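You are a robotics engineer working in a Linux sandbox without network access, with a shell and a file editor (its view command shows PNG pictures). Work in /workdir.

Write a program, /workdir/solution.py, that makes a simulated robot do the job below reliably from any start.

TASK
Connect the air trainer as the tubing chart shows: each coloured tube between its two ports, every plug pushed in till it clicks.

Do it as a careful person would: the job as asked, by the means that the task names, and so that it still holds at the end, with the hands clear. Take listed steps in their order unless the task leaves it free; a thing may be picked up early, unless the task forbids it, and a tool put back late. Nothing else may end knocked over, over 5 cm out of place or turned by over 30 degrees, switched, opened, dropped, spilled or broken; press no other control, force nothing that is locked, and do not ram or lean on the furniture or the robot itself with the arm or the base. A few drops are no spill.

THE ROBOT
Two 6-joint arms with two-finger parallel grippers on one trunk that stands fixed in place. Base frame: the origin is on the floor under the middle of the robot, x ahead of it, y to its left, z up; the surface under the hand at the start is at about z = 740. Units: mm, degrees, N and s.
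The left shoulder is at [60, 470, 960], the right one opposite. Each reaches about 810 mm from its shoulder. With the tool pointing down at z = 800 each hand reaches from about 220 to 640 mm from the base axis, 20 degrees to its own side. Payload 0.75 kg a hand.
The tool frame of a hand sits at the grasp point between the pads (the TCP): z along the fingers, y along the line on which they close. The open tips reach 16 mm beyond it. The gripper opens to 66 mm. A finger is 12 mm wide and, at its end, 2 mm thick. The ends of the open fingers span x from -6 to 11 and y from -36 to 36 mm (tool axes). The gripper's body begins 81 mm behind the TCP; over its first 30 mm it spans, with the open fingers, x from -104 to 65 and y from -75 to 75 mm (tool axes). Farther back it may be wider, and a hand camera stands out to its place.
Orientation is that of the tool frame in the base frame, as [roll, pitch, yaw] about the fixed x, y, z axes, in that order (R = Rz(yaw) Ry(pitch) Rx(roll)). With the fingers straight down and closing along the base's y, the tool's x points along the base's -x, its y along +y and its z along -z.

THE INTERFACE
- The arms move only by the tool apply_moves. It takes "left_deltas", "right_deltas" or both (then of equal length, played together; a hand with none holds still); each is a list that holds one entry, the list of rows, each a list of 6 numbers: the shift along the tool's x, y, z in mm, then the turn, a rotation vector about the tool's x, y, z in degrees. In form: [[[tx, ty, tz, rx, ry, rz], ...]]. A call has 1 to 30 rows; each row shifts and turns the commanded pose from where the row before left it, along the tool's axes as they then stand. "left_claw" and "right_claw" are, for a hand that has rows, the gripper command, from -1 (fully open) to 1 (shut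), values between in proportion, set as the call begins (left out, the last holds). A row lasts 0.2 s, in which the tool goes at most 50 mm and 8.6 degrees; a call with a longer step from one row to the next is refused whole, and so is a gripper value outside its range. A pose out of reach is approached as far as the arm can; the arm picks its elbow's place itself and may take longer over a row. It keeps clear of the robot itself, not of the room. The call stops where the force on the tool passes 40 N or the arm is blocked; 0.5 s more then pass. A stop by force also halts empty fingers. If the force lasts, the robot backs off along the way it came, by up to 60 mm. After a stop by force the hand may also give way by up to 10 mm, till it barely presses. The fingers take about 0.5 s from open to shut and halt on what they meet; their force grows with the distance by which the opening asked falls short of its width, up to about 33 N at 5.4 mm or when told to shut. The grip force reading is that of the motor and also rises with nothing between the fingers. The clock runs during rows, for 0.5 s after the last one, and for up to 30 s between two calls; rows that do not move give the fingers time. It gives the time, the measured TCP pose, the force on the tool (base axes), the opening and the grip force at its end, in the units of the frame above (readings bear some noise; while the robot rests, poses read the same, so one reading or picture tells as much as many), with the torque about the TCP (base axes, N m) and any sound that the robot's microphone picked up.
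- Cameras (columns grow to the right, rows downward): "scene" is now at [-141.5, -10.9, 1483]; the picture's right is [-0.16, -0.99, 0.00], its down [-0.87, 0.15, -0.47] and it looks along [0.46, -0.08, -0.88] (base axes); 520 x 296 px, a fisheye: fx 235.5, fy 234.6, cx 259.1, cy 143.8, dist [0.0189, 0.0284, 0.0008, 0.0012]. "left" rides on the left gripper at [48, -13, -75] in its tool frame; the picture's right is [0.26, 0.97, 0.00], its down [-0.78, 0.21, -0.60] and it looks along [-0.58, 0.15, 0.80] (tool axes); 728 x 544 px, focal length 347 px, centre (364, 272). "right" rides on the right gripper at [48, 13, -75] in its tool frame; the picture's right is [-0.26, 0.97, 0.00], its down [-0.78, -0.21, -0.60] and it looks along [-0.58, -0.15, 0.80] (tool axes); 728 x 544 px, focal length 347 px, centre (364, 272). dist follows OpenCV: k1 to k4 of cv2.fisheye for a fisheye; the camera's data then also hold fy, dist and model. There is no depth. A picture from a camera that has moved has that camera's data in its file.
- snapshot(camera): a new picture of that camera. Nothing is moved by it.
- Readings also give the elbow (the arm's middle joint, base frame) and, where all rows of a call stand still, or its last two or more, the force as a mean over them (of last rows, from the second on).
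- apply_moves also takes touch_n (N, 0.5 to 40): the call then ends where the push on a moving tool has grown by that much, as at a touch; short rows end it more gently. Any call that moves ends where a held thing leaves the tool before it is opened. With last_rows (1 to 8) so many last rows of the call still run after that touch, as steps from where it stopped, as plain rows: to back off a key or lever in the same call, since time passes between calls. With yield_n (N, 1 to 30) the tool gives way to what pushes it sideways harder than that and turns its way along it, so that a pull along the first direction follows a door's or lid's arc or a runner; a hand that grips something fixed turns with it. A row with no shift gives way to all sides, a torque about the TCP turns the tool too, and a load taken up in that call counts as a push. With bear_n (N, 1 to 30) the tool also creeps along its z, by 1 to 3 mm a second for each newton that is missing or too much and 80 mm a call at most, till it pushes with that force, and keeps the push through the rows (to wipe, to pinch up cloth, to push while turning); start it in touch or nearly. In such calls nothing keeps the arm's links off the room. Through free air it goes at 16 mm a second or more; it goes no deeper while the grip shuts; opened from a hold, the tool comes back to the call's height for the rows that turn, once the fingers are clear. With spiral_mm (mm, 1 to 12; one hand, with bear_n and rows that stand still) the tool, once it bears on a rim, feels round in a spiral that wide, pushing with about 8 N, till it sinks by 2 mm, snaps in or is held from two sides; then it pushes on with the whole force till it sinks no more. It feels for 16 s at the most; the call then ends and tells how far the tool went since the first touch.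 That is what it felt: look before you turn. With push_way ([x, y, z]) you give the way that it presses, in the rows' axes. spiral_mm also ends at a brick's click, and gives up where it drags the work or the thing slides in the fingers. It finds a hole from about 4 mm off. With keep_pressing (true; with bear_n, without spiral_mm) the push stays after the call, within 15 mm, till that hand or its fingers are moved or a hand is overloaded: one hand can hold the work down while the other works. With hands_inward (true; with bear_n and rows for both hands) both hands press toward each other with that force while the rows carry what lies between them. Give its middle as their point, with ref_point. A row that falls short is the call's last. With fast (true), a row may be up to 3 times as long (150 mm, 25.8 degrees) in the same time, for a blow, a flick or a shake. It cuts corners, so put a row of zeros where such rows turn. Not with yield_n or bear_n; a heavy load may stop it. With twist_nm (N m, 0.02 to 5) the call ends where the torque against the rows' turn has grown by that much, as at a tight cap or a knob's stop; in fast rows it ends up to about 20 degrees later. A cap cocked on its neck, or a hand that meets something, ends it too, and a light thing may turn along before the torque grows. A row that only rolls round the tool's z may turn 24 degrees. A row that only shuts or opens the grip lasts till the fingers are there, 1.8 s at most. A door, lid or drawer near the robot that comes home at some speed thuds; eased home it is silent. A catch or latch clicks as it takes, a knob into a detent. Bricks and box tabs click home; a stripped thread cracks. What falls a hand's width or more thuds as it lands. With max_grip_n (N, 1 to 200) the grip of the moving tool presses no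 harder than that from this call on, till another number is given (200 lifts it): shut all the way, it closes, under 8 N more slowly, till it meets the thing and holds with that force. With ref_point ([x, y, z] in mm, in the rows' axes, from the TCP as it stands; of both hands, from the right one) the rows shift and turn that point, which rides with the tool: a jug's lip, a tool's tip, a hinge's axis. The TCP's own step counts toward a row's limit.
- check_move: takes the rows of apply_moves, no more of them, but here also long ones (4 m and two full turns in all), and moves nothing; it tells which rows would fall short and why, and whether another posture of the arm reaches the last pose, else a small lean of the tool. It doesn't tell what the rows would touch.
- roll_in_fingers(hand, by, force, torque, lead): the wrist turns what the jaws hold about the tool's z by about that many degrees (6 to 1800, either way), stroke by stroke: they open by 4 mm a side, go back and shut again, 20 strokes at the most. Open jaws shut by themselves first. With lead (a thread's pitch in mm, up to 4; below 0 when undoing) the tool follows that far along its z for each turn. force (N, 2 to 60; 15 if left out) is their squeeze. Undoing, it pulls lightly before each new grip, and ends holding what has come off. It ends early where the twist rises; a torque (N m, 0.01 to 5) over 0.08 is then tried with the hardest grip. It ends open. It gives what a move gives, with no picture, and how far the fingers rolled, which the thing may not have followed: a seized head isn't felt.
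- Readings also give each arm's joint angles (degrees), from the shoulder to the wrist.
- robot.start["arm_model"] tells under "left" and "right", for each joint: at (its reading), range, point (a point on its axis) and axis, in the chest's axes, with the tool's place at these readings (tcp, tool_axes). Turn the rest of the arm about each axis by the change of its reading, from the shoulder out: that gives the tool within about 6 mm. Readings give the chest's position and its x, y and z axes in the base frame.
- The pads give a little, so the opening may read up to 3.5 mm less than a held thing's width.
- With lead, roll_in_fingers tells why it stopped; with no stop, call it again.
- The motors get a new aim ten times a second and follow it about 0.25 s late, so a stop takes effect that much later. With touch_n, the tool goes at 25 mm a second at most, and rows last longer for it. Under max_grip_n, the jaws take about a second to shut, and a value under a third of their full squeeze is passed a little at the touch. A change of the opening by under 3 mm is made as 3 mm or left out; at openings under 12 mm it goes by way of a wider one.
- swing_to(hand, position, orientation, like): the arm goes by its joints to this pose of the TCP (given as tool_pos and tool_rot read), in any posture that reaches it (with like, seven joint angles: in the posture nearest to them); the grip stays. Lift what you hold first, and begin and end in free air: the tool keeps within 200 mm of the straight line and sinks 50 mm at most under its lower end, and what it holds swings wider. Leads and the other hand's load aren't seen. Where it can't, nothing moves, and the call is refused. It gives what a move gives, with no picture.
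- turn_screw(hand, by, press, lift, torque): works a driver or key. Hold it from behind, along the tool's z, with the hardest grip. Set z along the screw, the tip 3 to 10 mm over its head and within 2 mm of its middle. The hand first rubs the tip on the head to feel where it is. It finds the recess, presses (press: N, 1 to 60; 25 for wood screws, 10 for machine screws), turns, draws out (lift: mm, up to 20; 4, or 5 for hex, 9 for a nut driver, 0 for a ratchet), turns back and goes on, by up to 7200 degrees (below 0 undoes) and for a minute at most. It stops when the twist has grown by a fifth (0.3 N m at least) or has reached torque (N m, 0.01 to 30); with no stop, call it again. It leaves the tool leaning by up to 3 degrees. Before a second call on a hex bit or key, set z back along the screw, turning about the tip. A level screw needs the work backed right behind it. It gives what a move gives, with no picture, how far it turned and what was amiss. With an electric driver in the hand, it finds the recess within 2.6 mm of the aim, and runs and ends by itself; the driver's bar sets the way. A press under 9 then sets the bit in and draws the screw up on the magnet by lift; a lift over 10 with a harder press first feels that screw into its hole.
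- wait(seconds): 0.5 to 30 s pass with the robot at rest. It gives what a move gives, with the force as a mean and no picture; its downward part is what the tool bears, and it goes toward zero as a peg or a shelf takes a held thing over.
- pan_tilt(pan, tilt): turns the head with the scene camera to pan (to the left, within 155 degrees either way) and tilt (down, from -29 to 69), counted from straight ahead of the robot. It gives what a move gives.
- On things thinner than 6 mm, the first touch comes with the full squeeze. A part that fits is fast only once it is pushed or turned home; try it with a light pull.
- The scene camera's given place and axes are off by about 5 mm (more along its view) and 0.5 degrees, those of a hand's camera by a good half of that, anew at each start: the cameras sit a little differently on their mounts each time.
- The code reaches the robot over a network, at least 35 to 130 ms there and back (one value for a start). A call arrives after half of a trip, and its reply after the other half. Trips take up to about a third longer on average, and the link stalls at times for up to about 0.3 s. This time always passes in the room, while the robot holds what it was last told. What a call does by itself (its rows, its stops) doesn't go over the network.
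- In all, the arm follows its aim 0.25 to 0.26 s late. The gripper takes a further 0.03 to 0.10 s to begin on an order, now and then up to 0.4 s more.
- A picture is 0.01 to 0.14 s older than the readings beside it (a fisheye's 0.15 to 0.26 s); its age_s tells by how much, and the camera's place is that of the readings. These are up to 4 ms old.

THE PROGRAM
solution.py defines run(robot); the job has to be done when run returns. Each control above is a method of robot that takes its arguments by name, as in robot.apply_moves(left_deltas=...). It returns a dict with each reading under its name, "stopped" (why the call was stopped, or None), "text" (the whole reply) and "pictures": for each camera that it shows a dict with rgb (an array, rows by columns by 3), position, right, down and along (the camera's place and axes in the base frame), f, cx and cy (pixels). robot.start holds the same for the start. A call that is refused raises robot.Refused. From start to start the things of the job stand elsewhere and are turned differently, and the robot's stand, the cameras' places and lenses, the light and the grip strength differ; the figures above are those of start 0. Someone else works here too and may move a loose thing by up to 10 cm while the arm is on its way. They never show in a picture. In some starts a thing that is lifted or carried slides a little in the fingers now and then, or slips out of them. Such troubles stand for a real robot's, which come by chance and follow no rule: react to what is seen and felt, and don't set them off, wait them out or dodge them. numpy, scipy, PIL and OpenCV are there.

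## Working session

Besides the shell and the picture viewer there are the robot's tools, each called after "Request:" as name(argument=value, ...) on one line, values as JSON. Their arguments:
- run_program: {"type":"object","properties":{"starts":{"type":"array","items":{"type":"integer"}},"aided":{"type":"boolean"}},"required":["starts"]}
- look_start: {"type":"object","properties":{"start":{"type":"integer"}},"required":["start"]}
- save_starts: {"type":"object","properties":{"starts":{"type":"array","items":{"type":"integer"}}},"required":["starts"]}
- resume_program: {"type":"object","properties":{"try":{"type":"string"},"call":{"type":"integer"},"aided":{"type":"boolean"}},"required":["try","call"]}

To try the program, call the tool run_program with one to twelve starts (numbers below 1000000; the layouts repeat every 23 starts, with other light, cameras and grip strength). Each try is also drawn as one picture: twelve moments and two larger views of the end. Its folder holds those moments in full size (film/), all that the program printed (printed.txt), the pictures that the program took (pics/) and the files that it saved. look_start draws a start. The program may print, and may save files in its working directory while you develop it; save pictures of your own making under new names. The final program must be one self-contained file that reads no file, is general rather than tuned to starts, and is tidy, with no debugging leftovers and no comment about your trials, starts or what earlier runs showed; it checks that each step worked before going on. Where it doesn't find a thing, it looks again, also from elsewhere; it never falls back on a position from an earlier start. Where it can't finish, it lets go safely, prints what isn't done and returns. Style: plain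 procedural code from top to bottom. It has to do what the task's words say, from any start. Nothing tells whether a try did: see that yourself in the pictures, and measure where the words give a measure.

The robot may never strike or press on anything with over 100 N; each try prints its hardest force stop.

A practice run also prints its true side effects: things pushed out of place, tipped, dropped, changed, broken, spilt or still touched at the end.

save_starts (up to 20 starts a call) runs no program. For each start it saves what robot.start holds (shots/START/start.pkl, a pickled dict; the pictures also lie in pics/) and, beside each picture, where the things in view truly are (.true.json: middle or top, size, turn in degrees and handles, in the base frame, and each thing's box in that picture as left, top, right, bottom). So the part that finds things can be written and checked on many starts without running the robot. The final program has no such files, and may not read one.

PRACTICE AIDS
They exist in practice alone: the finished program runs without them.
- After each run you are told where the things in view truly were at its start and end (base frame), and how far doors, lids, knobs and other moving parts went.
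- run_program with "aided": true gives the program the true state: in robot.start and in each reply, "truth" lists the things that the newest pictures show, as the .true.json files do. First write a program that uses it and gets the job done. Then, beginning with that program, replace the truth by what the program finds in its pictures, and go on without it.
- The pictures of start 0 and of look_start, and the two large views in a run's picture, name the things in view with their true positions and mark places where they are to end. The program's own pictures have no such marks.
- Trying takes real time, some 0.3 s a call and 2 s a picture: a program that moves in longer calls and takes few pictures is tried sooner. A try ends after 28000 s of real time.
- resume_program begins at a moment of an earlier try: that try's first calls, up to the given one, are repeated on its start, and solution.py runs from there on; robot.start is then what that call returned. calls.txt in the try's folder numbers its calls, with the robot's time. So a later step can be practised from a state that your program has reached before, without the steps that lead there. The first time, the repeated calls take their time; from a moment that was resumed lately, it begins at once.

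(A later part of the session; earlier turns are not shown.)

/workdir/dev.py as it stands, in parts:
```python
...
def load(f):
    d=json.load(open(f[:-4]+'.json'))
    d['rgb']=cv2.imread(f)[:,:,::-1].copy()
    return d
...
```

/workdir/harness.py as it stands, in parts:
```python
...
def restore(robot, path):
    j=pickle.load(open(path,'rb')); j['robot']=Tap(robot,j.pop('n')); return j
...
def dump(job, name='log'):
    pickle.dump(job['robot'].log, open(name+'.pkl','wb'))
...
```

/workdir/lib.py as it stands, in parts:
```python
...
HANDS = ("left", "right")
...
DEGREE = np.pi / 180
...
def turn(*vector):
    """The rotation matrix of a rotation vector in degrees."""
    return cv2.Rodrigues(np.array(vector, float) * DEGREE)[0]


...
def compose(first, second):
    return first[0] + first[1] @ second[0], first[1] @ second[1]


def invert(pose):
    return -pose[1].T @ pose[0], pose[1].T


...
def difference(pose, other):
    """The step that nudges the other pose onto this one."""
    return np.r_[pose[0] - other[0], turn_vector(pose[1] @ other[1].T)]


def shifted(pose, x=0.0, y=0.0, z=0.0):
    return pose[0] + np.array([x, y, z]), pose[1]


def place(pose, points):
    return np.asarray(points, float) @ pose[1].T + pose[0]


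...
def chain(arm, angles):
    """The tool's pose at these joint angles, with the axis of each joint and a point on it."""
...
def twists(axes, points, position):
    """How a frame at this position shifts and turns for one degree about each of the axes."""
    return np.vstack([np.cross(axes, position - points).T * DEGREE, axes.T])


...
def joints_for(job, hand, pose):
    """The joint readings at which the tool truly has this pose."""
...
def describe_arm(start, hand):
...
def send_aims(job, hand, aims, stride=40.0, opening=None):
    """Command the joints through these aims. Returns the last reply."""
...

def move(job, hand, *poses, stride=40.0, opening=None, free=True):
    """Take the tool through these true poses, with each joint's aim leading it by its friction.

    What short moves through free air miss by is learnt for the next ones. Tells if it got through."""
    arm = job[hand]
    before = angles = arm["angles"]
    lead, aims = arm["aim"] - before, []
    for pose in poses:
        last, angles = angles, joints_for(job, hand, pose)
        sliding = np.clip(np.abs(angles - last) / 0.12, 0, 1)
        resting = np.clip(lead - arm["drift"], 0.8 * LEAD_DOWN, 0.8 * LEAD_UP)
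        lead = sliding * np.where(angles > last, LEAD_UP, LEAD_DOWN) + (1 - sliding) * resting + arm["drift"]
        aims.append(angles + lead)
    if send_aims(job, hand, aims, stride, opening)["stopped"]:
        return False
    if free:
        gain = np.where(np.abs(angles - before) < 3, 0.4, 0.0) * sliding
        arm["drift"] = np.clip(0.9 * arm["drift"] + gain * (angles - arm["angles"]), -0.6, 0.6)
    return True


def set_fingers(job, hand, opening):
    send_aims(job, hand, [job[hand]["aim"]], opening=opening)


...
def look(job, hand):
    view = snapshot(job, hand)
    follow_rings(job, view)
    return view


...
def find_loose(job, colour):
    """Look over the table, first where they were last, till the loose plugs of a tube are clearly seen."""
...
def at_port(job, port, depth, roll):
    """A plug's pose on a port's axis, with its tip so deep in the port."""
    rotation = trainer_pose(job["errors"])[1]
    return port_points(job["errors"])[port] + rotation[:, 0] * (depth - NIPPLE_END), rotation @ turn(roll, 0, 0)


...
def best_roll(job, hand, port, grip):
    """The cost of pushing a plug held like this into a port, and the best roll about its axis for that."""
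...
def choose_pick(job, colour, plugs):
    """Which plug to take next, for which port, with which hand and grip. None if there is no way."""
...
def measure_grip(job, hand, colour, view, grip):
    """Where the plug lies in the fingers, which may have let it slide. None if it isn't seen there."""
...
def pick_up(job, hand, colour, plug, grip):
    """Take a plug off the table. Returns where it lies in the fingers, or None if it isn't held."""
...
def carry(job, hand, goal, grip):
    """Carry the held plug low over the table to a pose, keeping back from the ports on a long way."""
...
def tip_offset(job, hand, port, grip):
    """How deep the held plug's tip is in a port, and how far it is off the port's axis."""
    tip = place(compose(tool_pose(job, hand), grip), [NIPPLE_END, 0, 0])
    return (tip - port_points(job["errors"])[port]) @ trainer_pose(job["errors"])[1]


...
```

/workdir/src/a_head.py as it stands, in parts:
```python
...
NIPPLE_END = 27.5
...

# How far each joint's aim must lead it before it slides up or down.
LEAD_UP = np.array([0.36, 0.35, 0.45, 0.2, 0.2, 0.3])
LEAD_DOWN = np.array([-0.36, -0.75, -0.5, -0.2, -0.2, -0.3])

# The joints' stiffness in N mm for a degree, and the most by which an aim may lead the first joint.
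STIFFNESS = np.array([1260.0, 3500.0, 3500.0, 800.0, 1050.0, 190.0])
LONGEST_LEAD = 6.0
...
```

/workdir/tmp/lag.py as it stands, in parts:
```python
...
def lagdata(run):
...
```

```bash
cd /workdir && cat runs/019_start0/printed.txt | cut -c1-150 | sed -n 330,640p | grep -v "near -9\|near -5\|carry"
```

```text
   grip [ 1.5  0.2  0.4  0.3 -0.5 -1.3]
   line -26 True grip change [-1.8 -0.3  1.   1.1  1.8  0.1] tip [-26.5   0.    4.1]
   line -15 False grip change [-0.3 -0.1  0.2  0.5 -0.   0.1] tip [-15.3  -0.9   2.8]
   near -2 [-2.2  0.1  1.2] [-3.9  6.   1.5]
   near 1 [-0.  -0.4  0.5] [-5.6  6.6  1.9]
   near 3 [ 0.  -0.6  0.5] [-7.3  8.4  3.5]
   near 4 [ 0.1 -0.8  0.4] [-9.9 10.2  4.8]
   near 4 [ 0.1 -0.8  0.4] [-9.4  8.1  5. ]
   near 4 [ 0.3 -1.2 -0.1] [-7.3  7.1  6.9]
   near 4 [ 0.2 -1.1 -0. ] [-0.5 -2.3  2.9]
   line -26 False grip change [ 0.3  0.2 -0.2  0.  -1.   1.1] tip [-23.2   2.1   2.8]
   line -15 False grip change [ 0.  -0.  -0.   0.  -0.5  0. ] tip [-14.4   0.9   2. ]
   near -2 [-1.2 -0.5  0.8] [-4.5  6.9  1.5]
   near 1 [-0.4 -1.2 -0.1] [-5.9  7.8  2.1]
   near 3 [-0.4 -1.2 -0.3] [-5.9  6.4  2.6]
   near 4 [-0.7 -1.1 -0.6] [-3.7  2.8  1. ]
   near 4 [-0.5 -1.  -0.5] [ 0.2 -3.2  2. ]
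   near 4 [-0.6 -1.1 -0.6] [ 1.7 -5.5  0.7]
   near 4 [-0.6 -1.  -0.5] [ 2.8 -4.2  0.3]
   line -26 False grip change [-0.   0.   0.  -0.1  0.4  0.1] tip [-23.1   1.7   2.8]
   line -15 False grip change [-0.2 -0.   0.2  0.1  0.1  0.1] tip [-14.5   0.7   1.7]
   near -2 [-2.1  0.2  0.1] [-5.4  5.8  1.2]
   near 1 [-0.6 -1.1 -0.3] [-9.8 11.1  5.3]
   near 3 [-0.7 -1.5 -0.6] [-2.7 -1.   4. ]
   near 4 [-0.7 -1.4 -0.6] [-4.5  2.8  2.9]
   near 4 [-0.6 -1.2 -0.4] [-1.6 -0.8  0.2]
   near 4 [-0.2 -0.6 -0.7] [ 2.2 -3.9 -1.1]
   near 4 [-0.4 -0.4 -0.7] [-0.9 -2.   0.5]
checkpoint c600 at call 600
yellow call 604 [(array([417., -46., 745.]), -64)] (array([417., -46., 745.]), 4, 'right', 13)
   pick right [414.8 -44.4 748.4] -63 change [-1.9  1.3  3.3  0.   0.   0.6] match 1.00
   shut 14.0 miss [ 1.4 -0.9  2.  -0.1 -0.2 -0.1]
   grip [ 0.4  0.  -1.7 -0.8 -0.9  0.5]
   line -26 True grip change [-0.8  0.3  1.1  0.9  0.8 -0.3] tip [-29.   -1.9   1.4]
   line -15 True grip change [-0.3  0.   0.2  0.7  1.5 -0.3] tip [-17.3  -2.1  -1.5]
   ring [-0.  -0.1  0. ]
   near -2 [-3.  -0.4 -1.5] [-2.4 -1.7  0.8]
   near 1 [-0.5 -0.1 -2.2] [-3.8 -3.9  1.1]
   near 3 [1.  0.1 0.7] [-6.4 -4.6 -2.1]
   near 4 [1.4 0.2 0.4] [-3.  -1.6 -0.6]
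   near 4 [3.  0.  0.2] [-0.3  1.5  0.3]
   push 4.0 [0. 0.] [ 3.3 -0.   0. ] [-6.  -3.  -0.1] [-0.2 -0.   0.2] None
   push 8.0 [0. 0.] [ 5.2  0.  -0.2] [-6.1  1.9  4.9] [ 0.3 -0.2  0. ] None
   push 10.0 [0. 0.] [ 7.3 -0.1 -0.1] [-8.5  1.6 -1.8] [ 0.4 -0.4 -0. ] None
   push 14.0 [0. 0.] [ 8.  -0.1 -0.2] [-19.1  -4.4  -0.3] [ 0.2 -0.2 -0. ] None
   push 18.0 [0. 0.] [ 9.1 -0.3 -0.4] [-25.9  -7.3  -0.7] [-0.2  0.1 -0.1] None
   push 22.0 [0. 0.] [ 9.5  0.1 -0.4] [-29.   -9.5   2.8] [-0.1  0.1 -0.1] None
   push 22.0 [1.5 0. ] [11.2  0.3 -0.2] [-31.3 -13.7  -0.4] [ 0.1 -0.5  0. ] None
   push 22.0 [1.5 0. ] [12.6  0.3 -0.3] [-32.2 -13.7   1.3] [ 0.1 -0.4 -0.2] None
  [call 637 apply_moves] None {'heard': 'snap'}
   push 22.0 [1.5 0. ] [15.3  0.2 -0.1] [-30.9 -13.7  -0.5] [ 0.4 -0.3 -0.1] snap
checkpoint c640 at call 640
blue call 644 [(array([379., 250., 747.]), -24), (array([406., 313., 746.]), -24)] (array([379., 250., 747.]), 8, 'left', 5)
   pick left [379.1 250.  746.6] -23 change [-0.2 -0.1 -0.7  0.   0.   0.2] match 1.00
   shut 13.9 miss [ 0.8 -0.1  0.3 -0.1 -0.  -0.1]
   grip [-0.3  0.3 -0.2  0.2  0.7  0. ]
   relay to (array([303.5,  35. , 747.3]), np.float64(0.0))
checkpoint c660 at call 660
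blue call 665 [(array([307.,  36., 747.]), -20), (array([306., 208., 743.]), 38)] (array([307.,  36., 747.]), 8, 'right', 21)
   pick right [306.9  35.9 747.8] -20 change [-0.4 -0.2  0.6  0.   0.   0.2] match 0.99
   shut 13.9 miss [ 0.9  1.5  0.5  0.2 -0.4  0.5]
   grip [ 0.5  0.1  1.1 -0.6  0.8  0.4]
   line -26 True grip change [-1.   0.3  0.7 -0.3  1.3 -0.3] tip [-27.9   1.6   0.4]
   line -15 False grip change [-0.1  0.   0.1  0.5 -0.3  0. ] tip [-15.5   0.2   0.9]
   near -2 [-2.9  0.1 -0.5] [-3.5 -2.   1.8]
   near 1 [-0.   0.1 -0.9] [-3.3 -0.7  1.5]
   near 3 [ 1.3  0.5 -0.3] [-6.9 -2.7  3.5]
   near 4 [ 1.7  0.3 -0. ] [-7.7 -2.8  2.4]
   near 4 [ 1.8  0.3 -0.1] [-5.8 -1.1  5.8]
   near 4 [1.7 0.2 0. ] [-4.2 -0.4  2.1]
   near 4 [1.7 0.2 0. ] [-2.1  0.3  0. ]
   line -26 True grip change [-0.1  0.   0.1  0.1  0.7 -0.2] tip [-27.1   0.1   1.2]
   line -15 True grip change [-0.1  0.   0.1 -0.4 -0.5  0.1] tip [-15.3  -1.1   0.7]
   ring [ 0.   0.1 -0.1]
   near -2 [-2.   0.9 -1. ] [-4.6 -2.6  1.2]
   near 1 [0.3 1.2 0.2] [-4.4 -1.7  1.9]
   near 3 [ 0.6  0.9 -0.1] [-8.8 -2.7  5.1]
   near 4 [ 1.2  0.1 -0.1] [-7.4 -1.7  4.7]
   near 4 [ 1.3  0.  -0.4] [-8.4 -2.2  8.8]
   near 4 [ 1.2  0.  -0.3] [-6.8 -1.2  5.4]
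   near 4 [ 1.2  0.  -0.4] [-9.2 -1.9  6.7]
   line -26 True grip change [-0.   0.1 -0.1 -0.4  0.1 -0.2] tip [-26.7  -0.6   0.8]
   line -15 True grip change [ 0.1 -0.  -0.1  0.1 -0.5  0.1] tip [-16.3  -1.1   0.1]
   ring [ 0.   0.1 -0.3]
   near -2 [-3.3  0.6 -1.7] [-5.3 -1.4  1.3]
   near 1 [-0.5 -0.7 -1.6] [-3.8 -2.   1. ]
   near 3 [1.5 0.4 0.3] [-3.8 -2.   1.6]
   near 4 [1.7 0.5 0.2] [-8.3 -3.8  5.4]
   near 4 [1.8 0.4 0.2] [-8.4 -2.2  6.2]
   near 4 [1.8 0.4 0.2] [-9.6 -3.4  5.3]
   near 4 [1.8 0.4 0.2] [-8.  -2.9  5.3]
checkpoint c729 at call 729
blue call 732 [(array([305., -78., 743.]), 81), (array([ 421., -249.,  747.]), 0)] (array([ 421., -249.,  747.]), 8, 'right', 13)
   pick right [ 420.5 -247.3  747.7] -1 change [-0.8  1.7  0.5  0.   0.  -1.3] match 1.00
   shut 13.9 miss [-0.2 -0.5 -0.5 -0.3  0.3 -0.4]
   grip [ 0.8  0.1  0.9 -0.1  3.2 -0.1]
   line -26 True grip change [-0.8  0.2  0.7 -0.7  1.2 -0.6] tip [-29.4  -0.2  -0.4]
   line -15 True grip change [-0.4  0.1  0.3 -0.5  0.1  0.2] tip [-16.5  -1.3  -1.5]
   ring [0.  0.1 0.3]
   near -2 [-3.1 -0.1 -1.2] [-3.7 -2.6  2. ]
   near 1 [-0.8 -0.5 -0.9] [-4.2 -1.4  1.1]
   near 3 [ 0.5  0.2 -1.8] [-5.3 -2.8  1.8]
   near 4 [ 1.9 -0.1 -0.1] [-0.5  1.7 -4.7]
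   near 4 [ 1.9 -0.1 -0.1] [-2.  -0.1 -4.2]
   near 4 [ 1.9 -0.  -0.1] [-1.7  0.5 -3.5]
   near 4 [ 1.9 -0.  -0.2] [-2.7 -0.4 -3.9]
   line -26 True grip change [ 0.2  0.   0.1 -0.9  0.8 -0.4] tip [-26.2  -0.3   0.6]
   line -15 True grip change [-0.2  0.1  0.2  0.5 -0.9  0.4] tip [-16.1   1.2   0.6]
   ring [ 0.  0. -0.]
   near -2 [-2.6  0.3  0. ] [-3.5 -1.1  1.4]
   near 1 [-0.1  0.7 -1.1] [-4.2 -2.2  0.2]
   near 3 [ 1.5  0.2 -0.3] [-4.7 -1.4  2.2]
   near 4 [ 1.6  0.2 -0.4] [-7.7 -2.5  2.9]
   near 4 [ 2.1 -0.1 -0. ] [-5.1 -1.  -3. ]
   near 4 [ 2.7  0.1 -0.1] [2.7 1.7 0.7]
   push 4.0 [0. 0.] [3.2 0.1 0.1] [-4.1  0.3  1.7] [ 0.7  0.1 -0.1] None
   push 8.0 [0. 0.] [ 3.7 -0.   0.2] [-7.2 -1.2 -0.9] [ 0.6 -0.1  0. ] None
   push 10.0 [0. 0.] [ 4.6  0.  -0.1] [-10.4  -2.   -1.6] [ 0.5 -0.2  0.1] None
   push 10.0 [0. 0.] [ 5.   0.  -0.2] [-11.2  -0.8  -3. ] [ 0.5 -0.2  0.1] None
   push 10.0 [1.5 0. ] [ 7.6 -0.   0. ] [-8.1 -1.  -3.4] [ 0.4 -0.4 -0.1] None
   push 14.0 [1.5 0. ] [ 9.4 -0.1 -0.1] [-13.1   0.1  -2.8] [ 0.2 -0.4 -0.3] None
   push 18.0 [1.5 0. ] [11.   0.1 -0.2] [-24.1  -4.1   0.3] [ 0.1 -0.2 -0.3] None
  [call 778 apply_moves] None {'heard': 'snap'}
   push 22.0 [1.5 0. ] [15.1  0.1  0.1] [-23.9  -2.   -0.8] [ 0.3 -0.5 -0.3] snap
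checkpoint c781 at call 781
blue call 784 [(array([310., -80., 750.]), 101)] (array([310., -80., 750.]), 6, 'right', 21)
   pick right [310.4 -80.1 748.8] 101 change [ 0.3  0.2 -0.9  0.   0.   0.4] match 1.00
   shut 14.0 miss [ 0.2 -1.5  0.3 -0.3  0.1 -0.3]
   grip [ 2.7  0.1  0.1 -3.4 -0.8  0.1]
   line -26 True grip change [-1.4  0.2  1.  -1.2  2.1 -0.2] tip [-28.9  -0.6  -1.4]
   line -15 True grip change [-0.4  0.1  0.4 -0.8  0.1  0.6] tip [-16.6   1.4  -1.4]
   ring [-0.  -0.1 -0.1]
   near -2 [-2.2 -1.   0.1] [-3.5 -3.2  1.6]
   near 1 [-0.4 -0.8 -0.4] [-4.2 -2.5  1.1]
   near 3 [ 0.6  0.1 -0.5] [-7.9 -4.2  2.9]
   near 4 [ 0.6  0.2 -0.5] [-8.3 -5.   3.2]
   near 4 [ 0.6  0.1 -0.5] [-7.1 -3.8  2.3]
   near 4 [ 1.   0.5 -0.1] [-8.  -4.7  2.1]
   near 4 [ 1.2  0.6 -0.1] [-5.3 -3.7  4.4]
   line -26 True grip change [-0.1 -0.1 -0.  -0.1  0.1 -0.3] tip [-25.7  -0.2   1.4]
   line -15 True grip change [-0.1  0.   0.1 -0.   0.1  0.1] tip [-15.9  -0.8   0.5]
   ring [ 0.   0.1 -0. ]
   near -2 [-1.2  0.3  0.3] [-3.8 -3.   0.6]
   near 1 [-0.2  0.2 -0.6] [-5.5 -4.4  2.8]
   near 3 [ 0.   0.4 -0.5] [-6.4 -5.1  2.3]
   near 4 [-0.   0.5 -0.7] [-7.8 -5.5  4.7]
   near 4 [-0.   0.4 -0.6] [-7.6 -4.6  3.6]
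   near 4 [0.9 0.1 0. ] [-5.7 -2.   0.1]
   near 4 [1.1 0.1 0.1] [-3.4 -0.9  0.3]
   line -26 True grip change [ 0.1  0.1 -0.1  0.2 -0.   0. ] tip [-24.6  -1.3   1.1]
   line -15 True grip change [-0.2  0.1  0.2  0.2  0.4  0. ] tip [-16.5   1.1   0.5]
   ring [0.  0.1 0.2]
   near -2 [-1.9 -0.5  0.2] [-3.9 -3.7  1.1]
   near 1 [ 0.3 -0.3 -0.3] [-4.4 -3.7  0.8]
   near 3 [ 0.6  0.1 -0.4] [-8.5 -4.5  2.8]
   near 4 [ 0.7  0.  -0.5] [-8.9 -5.3  4.2]
   near 4 [ 0.7  0.1 -0.4] [-8.9 -5.2  3.9]
   near 4 [ 0.8  0.2 -0.4] [-10.3  -5.3   4. ]
   near 4 [ 0.9  0.3 -0.3] [-3.1 -0.4  0.5]
checkpoint c846 at call 846
blue call 849 [(array([ 423., -134.,  747.]), 42)] (array([ 423., -134.,  747.]), 6, 'right', 13)
   pick right [ 423.6 -133.6  747.7] 42 change [ 0.3 -0.   0.9  0.   0.  -0.2] match 1.00
   shut 13.9 miss [-1.2 -0.2 -0.  -0.1  0.4  0. ]
   grip [ 1.3  0.2  1.1  0.2  0.9 -0.2]
   line -26 True grip change [-0.4  0.   0.3 -0.4  0.9 -0.5] tip [-27.6   0.1  -1.8]
   line -15 True grip change [-0.2  0.1  0.1 -0.   0.4  0.4] tip [-14.7   1.4  -1.1]
   ring [0.  0.1 0.1]
   near -2 [-3.4 -0.5 -0.9] [-5.  -3.6  0.7]
   near 1 [-0.5 -0.4 -1.3] [-4.2 -3.3  1.1]
   near 3 [1.  0.6 0.2] [-5.3 -4.1  1.4]
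   near 4 [ 2.   0.1 -0.2] [-4.  -2.1  1.3]
   near 4 [ 2.6 -0.1 -0.2] [-3.9 -2.   0.8]
   push 4.0 [0. 0.] [ 3.3 -0.1 -0.2] [-3.3  0.1 -0.3] [0.2 0.2 0. ] None
   push 8.0 [0. 0.] [ 4.8 -0.1 -0.3] [-11.1  -2.9  -1. ] [ 0.3  0.1 -0.1] None
   push 10.0 [0. 0.] [ 7.5 -0.2 -0.2] [-10.3  -0.4  -2.6] [ 0.6 -0.3  0. ] None
   push 14.0 [0. 0.] [ 8.6 -0.3 -0.5] [-19.1  -3.9  -2. ] [ 0.   0.1 -0.1] None
   push 18.0 [0. 0.] [ 8.9 -0.2 -0.6] [-22.5  -4.    0.4] [0.  0.1 0.1] None
  [call 878 apply_moves] None {'heard': 'snap'}
   push 22.0 [1.5 0. ] [15.1 -0.2  0.5] [-22.6  -1.2  -4.7] [ 0.6 -1.2  0.4] snap
FILLED [0, 1, 2, 3, 4, 5, 6, 7, 8, 9]
```

```bash
cd /workdir && cat > tmp/lag3.py <<'EOF'
import sys; sys.path.insert(0,'/workdir'); sys.path.insert(0,'/workdir/tmp')
from lag import *
np.set_printoptions(precision=2)
D=lagdata(sys.argv[1])
st=pickle.load(open('shots/0/start.pkl','rb'))
for h in HANDS:
    arm=describe_arm(st,h)
    E=[d for d in D if d['h']==h and d['z']>765 and (d['x']<480 or d['z']>810) and np.abs(d['a']-d['q']).max()<2.5]
    for useW,useG,seg in ((0,0,0),(1,0,0),(0,1,0),(1,1,0),(1,0,1),(1,0,2),(1,1,1),(1,1,2)):
        A=[];b=[];K=[];N=[]
        for d in E:
            if seg==1 and d['n']>360: continue
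            if seg==2 and d['n']<360: continue
            tool,ax,pt=chain(arm,d['q']); J=twists(ax,pt,tool[0])
            T=np.eye(6); r=tool[0]-np.array([420,0,800.])
            T[:3,3:]=np.cross(np.eye(3),r).T*DEGREE
            M=np.linalg.solve(J,T)
            g=np.zeros((6,4))
            # gravity lever terms
            lev=lambda k,p: np.cross(ax[k],p-pt[k])[2]/400
            cw=tool[0]-100*tool[1][:,2]
            g[1,0]=lev(1,cw); g[2,1]=lev(2,cw); g[3,2]=lev(3,cw)*4; g[4,3]=lev(4,cw)*4
            for k in range(6):
                mv=d['q'][k]-d['q0'][k]
                if abs(d['last'][k])>0.1 and mv*d['last'][k]>0 and abs(mv)>0.1 and abs(d['last'][k])<2.5:
                    row=np.zeros(22); row[k]=np.sign(mv); row[6:12]=M[k]*useW; row[12:16]=g[k]*useG; row[16+k]=useG*0
                    A.append(row); b.append(d['a'][k]-d['q'][k]); K.append(k); N.append(d['n'])
        A=np.array(A);b=np.array(b);K=np.array(K)
        x=np.linalg.solve(A.T@A+1e-6*np.eye(22),A.T@b); r=b-A@x
        print(h,useW,useG,seg,'fric',x[:6],'W',x[6:12],'G',x[12:16],'res',np.array([r[K==k].std() for k in range(6)]))
EOF
python3 tmp/lag3.py runs/019_start0; python3 - <<'EOF'
import pickle,numpy as np
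L=pickle.load(open('/workdir/runs/019_start0/log.pkl','rb'))
print(L[60][3]['text'])
print([ (n,r['stopped']) for n,name,kw,r in L if r.get('stopped')])
import collections
print(collections.Counter(r['text'].split('\n')[0][:60] for n,name,kw,r in L).most_common(12))
EOF
```

```text
left 0 0 0 fric [0.28 0.77 0.47 0.04 0.19 0.18] W [0. 0. 0. 0. 0. 0.] G [0. 0. 0. 0.] res [0.18 0.31 0.38 0.45 0.29 0.46]
left 1 0 0 fric [0.29 0.8  0.54 0.06 0.18 0.18] W [-1.27  0.73  0.25  0.07 -0.33 -0.36] G [0. 0. 0. 0.] res [0.17 0.26 0.27 0.44 0.25 0.4 ]
left 0 1 0 fric [0.28 0.82 0.51 0.05 0.14 0.18] W [0. 0. 0. 0. 0. 0.] G [ 0.34 -0.52  2.16  1.81] res [0.18 0.26 0.35 0.44 0.31 0.46]
left 1 1 0 fric [0.29 0.82 0.53 0.09 0.16 0.2 ] W [ -4.88   4.43 -13.06   1.04   0.72  -0.25] G [0.9  0.79 0.39 0.24] res [0.16 0.2  0.26 0.29 0.23 0.37]
left 1 0 1 fric [0.3  0.77 0.55 0.05 0.16 0.25] W [ 0.47  0.87  0.54  0.07 -0.45 -0.19] G [0. 0. 0. 0.] res [0.14 0.24 0.22 0.37 0.29 0.4 ]
left 1 0 2 fric [0.27 0.85 0.51 0.03 0.2  0.11] W [-2.69 -0.22  1.15 -0.09 -0.24 -0.46] G [0. 0. 0. 0.] res [0.12 0.22 0.28 0.44 0.18 0.35]
left 1 1 1 fric [0.3  0.79 0.54 0.12 0.13 0.28] W [ -2.21   3.7  -12.25   1.05   0.49  -0.18] G [ 1.04  0.15 -0.61  1.21] res [0.13 0.19 0.21 0.29 0.26 0.38]
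left 1 1 2 fric [0.27 0.86 0.51 0.04 0.17 0.12] W [ -5.65   3.49 -12.9    1.     0.7   -0.36] G [0.93 0.58 0.56 0.24] res [0.12 0.19 0.27 0.28 0.18 0.32]
right 0 0 0 fric [0.29 0.72 0.5  0.16 0.12 0.28] W [0. 0. 0. 0. 0. 0.] G [0. 0. 0. 0.] res [0.16 0.32 0.48 0.46 0.34 0.44]
right 1 0 0 fric [0.34 0.77 0.54 0.16 0.12 0.3 ] W [-0.92 -0.52  0.94 -0.26 -0.36  0.28] G [0. 0. 0. 0.] res [0.14 0.33 0.45 0.46 0.3  0.43]
right 0 1 0 fric [0.29 0.8  0.5  0.13 0.11 0.28] W [0. 0. 0. 0. 0. 0.] G [ 0.41 -0.01  1.82  0.44] res [0.16 0.27 0.48 0.56 0.35 0.44]
right 1 1 0 fric [0.33 0.8  0.48 0.19 0.11 0.31] W [ -4.92  -3.66 -10.1   -0.96   0.6    0.26] G [ 0.78  1.15  0.12 -0.1 ] res [0.13 0.23 0.44 0.29 0.27 0.39]
right 1 0 1 fric [0.33 0.73 0.46 0.21 0.15 0.36] W [-0.74 -2.38 -1.46 -0.45 -0.21  0.05] G [0. 0. 0. 0.] res [0.11 0.24 0.21 0.42 0.22 0.29]
right 1 0 2 fric [0.33 0.79 0.57 0.15 0.11 0.28] W [-0.81  0.37  2.31 -0.12 -0.47  0.39] G [0. 0. 0. 0.] res [0.12 0.34 0.44 0.45 0.31 0.45]
right 1 1 1 fric [0.35 0.74 0.41 0.27 0.14 0.36] W [ -4.46  -4.17 -10.26  -0.91   0.61   0.11] G [ 0.78  0.84 -0.02  0.55] res [0.1  0.2  0.2  0.22 0.21 0.26]
right 1 1 2 fric [0.32 0.82 0.5  0.16 0.1  0.28] W [ -5.94  -4.36 -11.11  -1.13   0.67   0.38] G [ 0.76  1.57 -0.03 -0.33] res [0.13 0.24 0.42 0.3  0.25 0.42]
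time: 62.7
left_tool_pos: [490.2, 164.7, 791.8]
left_tool_rot: [179.0, 22.1, 178.0]
left_force: [-6.5, 4.1, 1.1]
left_torque: [-0.05, -0.09, 0.02]
left_grip_width: 13.9
left_gripper_force: 33.0
left_joint angles: [40.8, 37.9, 0.0, 89.7, -23.9, 37.9, 56.1]
left_elbow: [235.2, 319.0, 1160.0]
right_tool_pos: [400.5, -445.1, 1002.6]
right_tool_rot: [176.7, -4.4, 176.5]
right_force: [-0.2, 0.0, -0.8]
right_torque: [0.0, -0.01, -0.03]
right_grip_width: 65.8
right_gripper_force: 0.1
right_joint angles: [2.0, 0.3, 0.0, 101.0, 3.7, 82.9, 5.0]
right_elbow: [120.9, -468.1, 1260.0]
left joints allow a turn about the tool's z of: [230.0, -120.0]
chest position: [0.0, 0.1, 960.0]
chest axes: [[1.0, 0.0, 0.0001], [0.0, 1.0, 0.0], [-0.0001, 0.0, 1.0]]
head pan, tilt: [-9.5, 62.1]
[]
[('taken', 136), ('time: 2.4', 1), ('time: 4.6', 1), ('time: 6.3', 1), ('time: 9.0', 1), ('time: 11.4', 1), ('time: 13.4', 1), ('time: 15.3', 1), ('time: 16.5', 1), ('time: 17.7', 1), ('time: 19.2', 1), ('time: 20.3', 1)]
```

```bash
cd /workdir && cat > tmp/lag4.py <<'EOF'
import sys; sys.path.insert(0,'/workdir'); sys.path.insert(0,'/workdir/tmp')
from lag import *
np.set_printoptions(precision=2)
D=lagdata(sys.argv[1])
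st=pickle.load(open('shots/0/start.pkl','rb'))
F0=np.array([0.31,0.78,0.5,0.13,0.14,0.26])
def ev(g_small,g_big,gf,decay,F0=F0,verbose=False):
  R=[[] for k in range(6)]
  for h in HANDS:
    f=F0.copy(); o=np.zeros(6); since=0
    for d in D:
        if d['h']!=h: continue
        free=d['z']>765 and (d['x']<486 or d['z']>810) and np.abs(d['a']-d['q']).max()<2.5
        if not free: continue
        mv=d['q']-d['q0']; big=np.abs(mv).max()>6
        for k in range(6):
            if abs(d['last'][k])>0.1 and mv[k]*d['last'][k]>0 and abs(mv[k])>0.1:
                s=np.sign(mv[k]); e=d['a'][k]-d['q'][k]-s*f[k]-o[k]
                if not big and d['x']>440: R[k].append(e)
                o[k]=decay*o[k]+(g_big if abs(d['last'][k])>2 else g_small)*e
                if abs(d['last'][k])<=2: f[k]+=gf*e*s
    if verbose: print(f)
  return np.array([np.sqrt(np.mean(np.square(r))) for r in R])
print('old',ev(0.4,0,0,0.9,np.array([.36,.55,.47,.2,.2,.3])))
for gs in (0.2,0.35,0.5,0.7):
  for gb in (0,0.2,0.5):
    for gf in (0,0.05,0.1,0.2):
        print(gs,gb,gf,ev(gs,gb,gf,1))
ev(.35,.2,.05,1,verbose=True)
EOF
python3 tmp/lag4.py runs/019_start0
```

```text
old [0.13 0.29 0.29 0.39 0.3  0.41]
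0.2 0 0 [0.12 0.19 0.3  0.37 0.27 0.41]
0.2 0 0.05 [0.12 0.19 0.29 0.37 0.28 0.4 ]
0.2 0 0.1 [0.12 0.19 0.29 0.38 0.29 0.41]
0.2 0 0.2 [0.12 0.19 0.29 0.39 0.3  0.42]
0.2 0.2 0 [0.12 0.18 0.28 0.37 0.27 0.38]
0.2 0.2 0.05 [0.12 0.18 0.28 0.37 0.28 0.39]
0.2 0.2 0.1 [0.12 0.18 0.28 0.38 0.29 0.39]
0.2 0.2 0.2 [0.12 0.19 0.28 0.39 0.3  0.4 ]
0.2 0.5 0 [0.13 0.18 0.28 0.37 0.27 0.39]
0.2 0.5 0.05 [0.13 0.18 0.28 0.37 0.28 0.39]
0.2 0.5 0.1 [0.12 0.18 0.28 0.38 0.28 0.4 ]
0.2 0.5 0.2 [0.13 0.19 0.28 0.39 0.29 0.41]
0.35 0 0 [0.12 0.17 0.29 0.36 0.28 0.4 ]
0.35 0 0.05 [0.12 0.18 0.29 0.37 0.29 0.4 ]
0.35 0 0.1 [0.12 0.18 0.29 0.37 0.29 0.41]
0.35 0 0.2 [0.12 0.18 0.3  0.38 0.31 0.42]
0.35 0.2 0 [0.12 0.17 0.28 0.36 0.28 0.39]
0.35 0.2 0.05 [0.12 0.18 0.28 0.36 0.29 0.39]
0.35 0.2 0.1 [0.12 0.18 0.28 0.37 0.29 0.39]
0.35 0.2 0.2 [0.13 0.18 0.28 0.38 0.3  0.41]
0.35 0.5 0 [0.12 0.17 0.27 0.36 0.27 0.39]
0.35 0.5 0.05 [0.12 0.17 0.27 0.36 0.28 0.39]
0.35 0.5 0.1 [0.13 0.17 0.27 0.36 0.29 0.4 ]
0.35 0.5 0.2 [0.13 0.18 0.28 0.38 0.3  0.41]
0.5 0 0 [0.12 0.17 0.29 0.37 0.29 0.41]
0.5 0 0.05 [0.12 0.18 0.29 0.37 0.3  0.41]
0.5 0 0.1 [0.13 0.18 0.3  0.38 0.31 0.42]
0.5 0 0.2 [0.13 0.18 0.3  0.4  0.32 0.43]
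0.5 0.2 0 [0.12 0.17 0.28 0.36 0.29 0.4 ]
0.5 0.2 0.05 [0.12 0.17 0.28 0.37 0.3  0.4 ]
0.5 0.2 0.1 [0.13 0.18 0.28 0.37 0.3  0.41]
0.5 0.2 0.2 [0.13 0.18 0.29 0.39 0.32 0.42]
0.5 0.5 0 [0.12 0.17 0.27 0.36 0.28 0.4 ]
0.5 0.5 0.05 [0.13 0.17 0.27 0.36 0.29 0.4 ]
0.5 0.5 0.1 [0.13 0.17 0.27 0.37 0.3  0.41]
0.5 0.5 0.2 [0.13 0.18 0.28 0.38 0.31 0.43]
0.7 0 0 [0.13 0.17 0.3  0.38 0.31 0.44]
0.7 0 0.05 [0.13 0.18 0.3  0.39 0.32 0.44]
0.7 0 0.1 [0.13 0.18 0.31 0.4  0.33 0.45]
0.7 0 0.2 [0.14 0.19 0.32 0.42 0.34 0.47]
0.7 0.2 0 [0.13 0.17 0.29 0.38 0.3  0.42]
0.7 0.2 0.05 [0.13 0.18 0.29 0.39 0.31 0.43]
0.7 0.2 0.1 [0.13 0.18 0.29 0.39 0.32 0.44]
0.7 0.2 0.2 [0.14 0.19 0.3  0.41 0.34 0.45]
0.7 0.5 0 [0.13 0.17 0.27 0.37 0.3  0.42]
0.7 0.5 0.05 [0.13 0.18 0.28 0.38 0.31 0.43]
0.7 0.5 0.1 [0.13 0.18 0.28 0.39 0.32 0.44]
0.7 0.5 0.2 [0.14 0.18 0.29 0.41 0.33 0.45]
[0.34 0.79 0.44 0.03 0.07 0.19]
[0.36 0.74 0.42 0.17 0.12 0.28]
```

```bash
cd /workdir && python3 - <<'EOF'
import re
p='src/a_head.py'; s=open(p).read()
s=s.replace('''# How far each joint's aim must lead it before it slides up or down.
LEAD_UP = np.array([0.36, 0.35, 0.45, 0.2, 0.2, 0.3])
LEAD_DOWN = np.array([-0.36, -0.75, -0.5, -0.2, -0.2, -0.3])
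''','''# How far each joint's aim must lead it before it slides.
FRICTION = np.array([0.31, 0.75, 0.48, 0.13, 0.14, 0.26])
''')
open(p,'w').write(s)
p='src/c_move.py'; s=open(p).read()
a=s.index('def move('); b=s.index('def set_fingers')
s=s[:a]+'''def move(job, hand, *poses, stride=40.0, opening=None, free=True):
    """Take the tool through these true poses, with each joint's aim leading it by its friction.

    What a move through free air misses by is learnt for the next ones. Tells if it got through."""
    arm = job[hand]
    angles = arm["angles"]
    lead, aims = arm["aim"] - angles - arm["drift"], []
    for pose in poses:
        last, angles = angles, joints_for(job, hand, pose)
        sliding = np.clip(np.abs(angles - last) / 0.12, 0, 1)
        lead = sliding * np.sign(angles - last) * FRICTION + (1 - sliding) * np.clip(lead, -0.8 * FRICTION, 0.8 * FRICTION)
        aims.append(angles + lead + arm["drift"])
    if send_aims(job, hand, aims, stride, opening)["stopped"]:
        return False
    if free:
        arm["drift"] = np.clip(arm["drift"] + 0.35 * sliding * np.clip(angles - arm["angles"], -1, 1), -1.8, 1.8)
    return True


'''+s[b:]
open(p,'w').write(s)
EOF
./build.sh
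cat > solution.py <<'EOF'
import sys
sys.path.insert(0, '/workdir')
from lib import *
from harness import *

def pressing(job, hand, plug, grip, force):
    arm = job[hand]
    angles = joints_for(job, hand, compose(plug, invert(grip)))
    tool, axes, points = chain(arm, angles)
    tip = place(compose(tool, grip), [NIPPLE_END, 0, 0])
    give = twists(axes, points, tip)[:3].T / DEGREE / STIFFNESS[:, None]
    lead = give @ force
    lead += give[:, 1] * (np.clip(lead[0], -LONGEST_LEAD, LONGEST_LEAD) - lead[0]) / give[0, 1]
    return angles + lead + arm["drift"]

def draw_back(job, hand, port, grip, roll):
    for force in (0, 4, 6, 8, 10, 12, 14):
        depth = tip_offset(job, hand, port, grip)[0]
        if depth < 1.0: break
        send_aims(job, hand, [pressing(job, hand, at_port(job, port, depth - 4, roll), grip, np.array([-force, 0, 0]))], stride=10)
        print('      back', force, tip_offset(job, hand, port, grip), job[hand]['force'])
    move(job, hand, compose(at_port(job, port, -26, roll), invert(grip)), stride=10, free=False)

def run(robot):
    job = restore(robot, '/workdir/runs/019_start0/c415.pkl')
    rng = np.random.default_rng(1)
    try:
        colour='yellow'
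        plugs = find_loose(job, colour)
        plug, port, hand, nominal = choose_pick(job, colour, plugs)
        print(port, hand)
        grip = pick_up(job, hand, colour, plug, nominal)
        roll = best_roll(job, hand, port, grip)[1]
        carry(job, hand, at_port(job, port, -55, roll), grip)
        print('roll', roll)
        for trial in range(16):
            for depth in (-26,) if trial else (-40,-26,-20):
                move(job, hand, compose(shifted(at_port(job, port, depth, roll), z=-4), invert(grip)), stride=12.0)
                view = look(job, hand)
                seen = measure_grip(job, hand, colour, view, grip)
                print('   line', depth, port in view["rings"], 'grip change', difference(compose(invert(grip), seen), (np.zeros(3), np.eye(3))), 'tip', tip_offset(job, hand, port, seen))
                grip = seen
            bias = np.r_[0, rng.normal(0, 0.4, 2)]
            for depth in (-14, -9, -5, -2, 2.5):
                move(job, hand, compose(shifted(at_port(job, port, depth, roll), *bias), invert(grip)), stride=8.0, free=depth < -1)
                if depth>-3: print('   near', depth, tip_offset(job, hand, port, grip), job[hand]["force"])
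            mode = trial % 4
            print('trial', trial, 'mode', mode, 'bias', bias)
            for k in range(4):
                offset = tip_offset(job, hand, port, grip)
                if offset[0] > 2.6 or np.linalg.norm(offset[1:]) > 3: break
                goal = at_port(job, port, offset[0] + 1, roll)
                F = 6
                if mode == 0:
                    forces = [[F, 0, 0]] + [[F, (3+k) * np.cos(a), (3+k) * np.sin(a)] for a in np.arange(9) * np.pi / 4] + [[F, 0, 0]]
                    aims = [pressing(job, hand, goal, grip, np.array(f)) for f in forces]
                elif mode == 1:
                    c = -offset[1:] / max(0.5, np.linalg.norm(offset[1:])) * 3
                    forces = [[F, *c]] + [[F, c[0] + (2+k) * np.cos(a), c[1] + (2+k) * np.sin(a)] for a in np.arange(9) * np.pi / 4] + [[F, 0, 0]]
                    aims = [pressing(job, hand, goal, grip, np.array(f)) for f in forces]
                elif mode == 2:
                    mouth = at_port(job, port, NIPPLE_END, 0)
                    c = -offset[1:] / max(0.5, np.linalg.norm(offset[1:])) * 3
                    aims = [pressing(job, hand, compose(compose(mouth, (np.zeros(3), turn(0, r * np.cos(a), r * np.sin(a)))), compose(invert(mouth), goal)), grip, np.array([F, *c])) for r, a in [(0,0)]+[(2, a) for a in np.arange(9) * np.pi / 4]+[(0,0)]]
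                else:
                    forces = [[F, 0, 0]] + [[2 if i%2 else 8, (3+k) * np.cos(i//2*np.pi/2), (3+k) * np.sin(i//2*np.pi/2)] for i in range(8) for _ in range(2)] + [[F, 0, 0]]
                    aims = [pressing(job, hand, goal, grip, np.array(f)) for f in forces]
                send_aims(job, hand, aims, stride=40)
                print('      seek', k, tip_offset(job, hand, port, grip), job[hand]['force'])
            draw_back(job, hand, port, grip, roll)
    finally:
        dump(job)
EOF
```

```text
(no output)
```

Request:
resume_program(try="019_start0", call=415)

```text
start 0: the program ran to its end; ended at 646 s after 215 calls; force stops 0; side effects: yellow link b is still touched; picture: runs/020_start0/film.png
truly, at the start (base frame, mm): red link tube middle [329.0, 30.0, 743.0]; red tube plug middle [478.0, 41.0, 747.0], turned -116.0 degrees; red tube plug middle [412.0, -94.0, 747.0], turned -116.0 degrees; green link tube middle [380.0, 177.0, 743.0]; green tube plug middle [474.0, 191.0, 747.0], turned -103.0 degrees; green tube plug middle [459.0, 124.0, 747.0], turned -102.0 degrees; yellow link tube middle [259.0, -236.0, 745.0]; yellow tube plug middle [351.0, -213.0, 748.0], turned -97.0 degrees; yellow tube plug middle [344.0, -279.0, 748.0], turned -96.0 degrees; blue link tube middle [309.0, 319.0, 743.0]; blue tube plug middle [409.0, 313.0, 747.0], turned -113.0 degrees; blue tube plug middle [382.0, 251.0, 747.0], turned -113.0 degrees; orange link tube middle [326.0, -229.0, 743.0]; orange tube plug middle [405.0, -149.0, 747.0], turned -62.0 degrees; orange tube plug middle [436.0, -209.0, 747.0], turned -62.0 degrees; start valve button middle [567.0, 63.0, 830.0], slid to -0.0 (shut 0.0,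 open 5.0)
truly, at the end (base frame, mm): red link tube middle [403.0, 71.0, 756.0]; red tube plug middle [509.0, 222.0, 780.0], turned -90.0 degrees; red tube plug middle [509.0, -87.0, 780.0], turned -90.0 degrees; green link tube middle [422.0, 128.0, 766.0]; green tube plug middle [509.0, 168.0, 780.0], turned -90.0 degrees; green tube plug middle [509.0, 88.0, 780.0], turned -90.0 degrees; yellow link tube middle [384.0, 56.0, 754.0]; yellow tube plug middle [470.0, 37.0, 775.0], turned -90.0 degrees; blue link tube middle [309.0, 319.0, 743.0]; blue tube plug middle [409.0, 313.0, 747.0], turned -113.0 degrees; blue tube plug middle [382.0, 251.0, 747.0], turned -113.0 degrees; orange link tube middle [412.0, -263.0, 761.0]; orange tube plug middle [509.0, -179.0, 780.0], turned -89.0 degrees; start valve button middle [567.0, 63.0, 830.0], slid to -0.0 (shut 0.0, open 5.0); tubing chart middle [745.0, -167.0, 873.0], turned -89.0 degrees
truly, parts that move: start valve button slides from 0 (shut) to 5 (open) mm: -0 at the start, -0 to -0 on the way, -0 at the end
[ 0.  -0.3 -0.1]
      seek 0 [-0.4  0.7 -1.6] [-7.1  0.2  0.8]
      seek 1 [-0.4  0.9 -1.5] [-6.2  2.4  0.5]
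      seek 2 [ 3.1 -0.   1. ] [-0.1  5.2 -1.4]
      back 0 [ 1.6 -0.   1.1] [4.7 7.  0. ]
      back 4 [-14.5   8.4  -3.7] [ 0.4  2.  -1.2]
   line -26 True grip change [-0.2  0.   0.2  0.2  0.1 -0. ] tip [-25.7  -0.8  -4.5]
   near -2 [-2.2 -1.  -1.6] [-3.5 -6.2  0.8]
   near 2.5 [-0.4  0.9 -0.5] [-5.  -6.1  1.5]
trial 10 mode 2 bias [ 0.   0.  -0.1]
      seek 0 [ 5.7 -1.4  3.3] [-4.1  7.   0.6]
      back 0 [ 5.6 -1.1  3.6] [1.5 1.1 2.2]
      back 4 [ 5.1 -1.1  3.9] [ 3.1 -1.9  0.9]
      back 6 [ 1.4 -0.1  3. ] [ 5.4 -2.8  4.5]
      back 8 [-35.3  25.5  -3.1] [ 1.7  1.9 -0.5]
   line -26 True grip change [ 0.3 -0.1 -0.5 -0.3  2.   0.2] tip [-25.2   0.1  -3.6]
   near -2 [-1.9  0.7  0.8] [-5.3 -4.7  0.9]
   near 2.5 [-0.1  1.6  0.1] [-8.7 -7.2  4.3]
trial 11 mode 3 bias [0.  0.5 0.4]
      seek 0 [3.6 0.1 0.8] [-2.9  3.1 -1.2]
      back 0 [2.7 0.5 1.1] [4.3 6.5 0.5]
      back 4 [-15.1  10.9  -2.6] [ 1.4  2.3 -1.1]
   line -26 True grip change [-0.2  0.   0.1 -0.3 -0.4 -0.3] tip [-24.5  -0.4  -2.1]
   near -2 [-2.3 -0.8 -0.7] [-4.  -5.8  1.7]
   near 2.5 [-0.6  1.3 -1.6] [-6.7 -5.7  3. ]
trial 12 mode 0 bias [ 0.  -1.1 -0.8]
      seek 0 [-0.5  2.1 -0.6] [-7.8  0.  -2.3]
      seek 1 [-0.3  2.3  0.2] [-7.7  0.6  3.7]
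      seek 2 [ 3.9 -0.5  1.1] [-6.8 -2.7 -1.7]
      back 0 [ 3.1 -0.1  1.2] [-0.2 -0.5  0.3]
      back 4 [ 2.3 -0.   1.4] [5.3 2.2 2.4]
      back 6 [-14.5  11.6  -1.9] [ 1.2  3.  -0.6]
   line -26 True grip change [-0.2  0.   0.  -0.4  0.   0.5] tip [-26.3   1.1  -2.9]
   near -2 [-1.   1.1  0.1] [-1.3 -2.5  1.1]
   near 2.5 [-0.5  1.3 -0.2] [-6.5 -7.4  3.4]
trial 13 mode 1 bias [ 0.  -0.1 -0.2]
      seek 0 [ 2.6 -0.1  1.2] [-5.3  1.  -1.8]
      back 0 [1.9 0.2 1.2] [3.6 5.9 0.5]
      back 4 [-15.9   9.7  -3.3] [ 1.3  3.8 -0.5]
   line -26 False grip change [-0.  0.  0. -0. -0.  0.] tip [-26.5  -2.2  -3.7]
   near -2 [-1.7  0.7  0.1] [-3.8 -5.6  1.1]
   near 2.5 [-0.1  1.  -0.1] [-9.  -8.3  4.1]
trial 14 mode 2 bias [0.  0.1 0.1]
      seek 0 [ 5.2 -0.8  1.9] [ 0.5  9.4 -1.9]
      back 0 [ 5.1 -0.4  2.1] [1.3 0.9 1.7]
      back 4 [ 2.9 -0.1  1.9] [3.4 0.6 2.7]
      back 6 [-24.   16.1  -4.6] [ 2.6  4.3 -0.1]
   line -26 True grip change [ 0.4 -0.1 -0.3  0.3  0.4  0.4] tip [-25.8   0.5  -4.2]
   near -2 [-1.5  0.2 -1.1] [-3.6 -5.2  1.3]
   near 2.5 [-0.6  2.9 -1.1] [-6.  -5.4  1.8]
trial 15 mode 3 bias [ 0.   0.8 -0.4]
```

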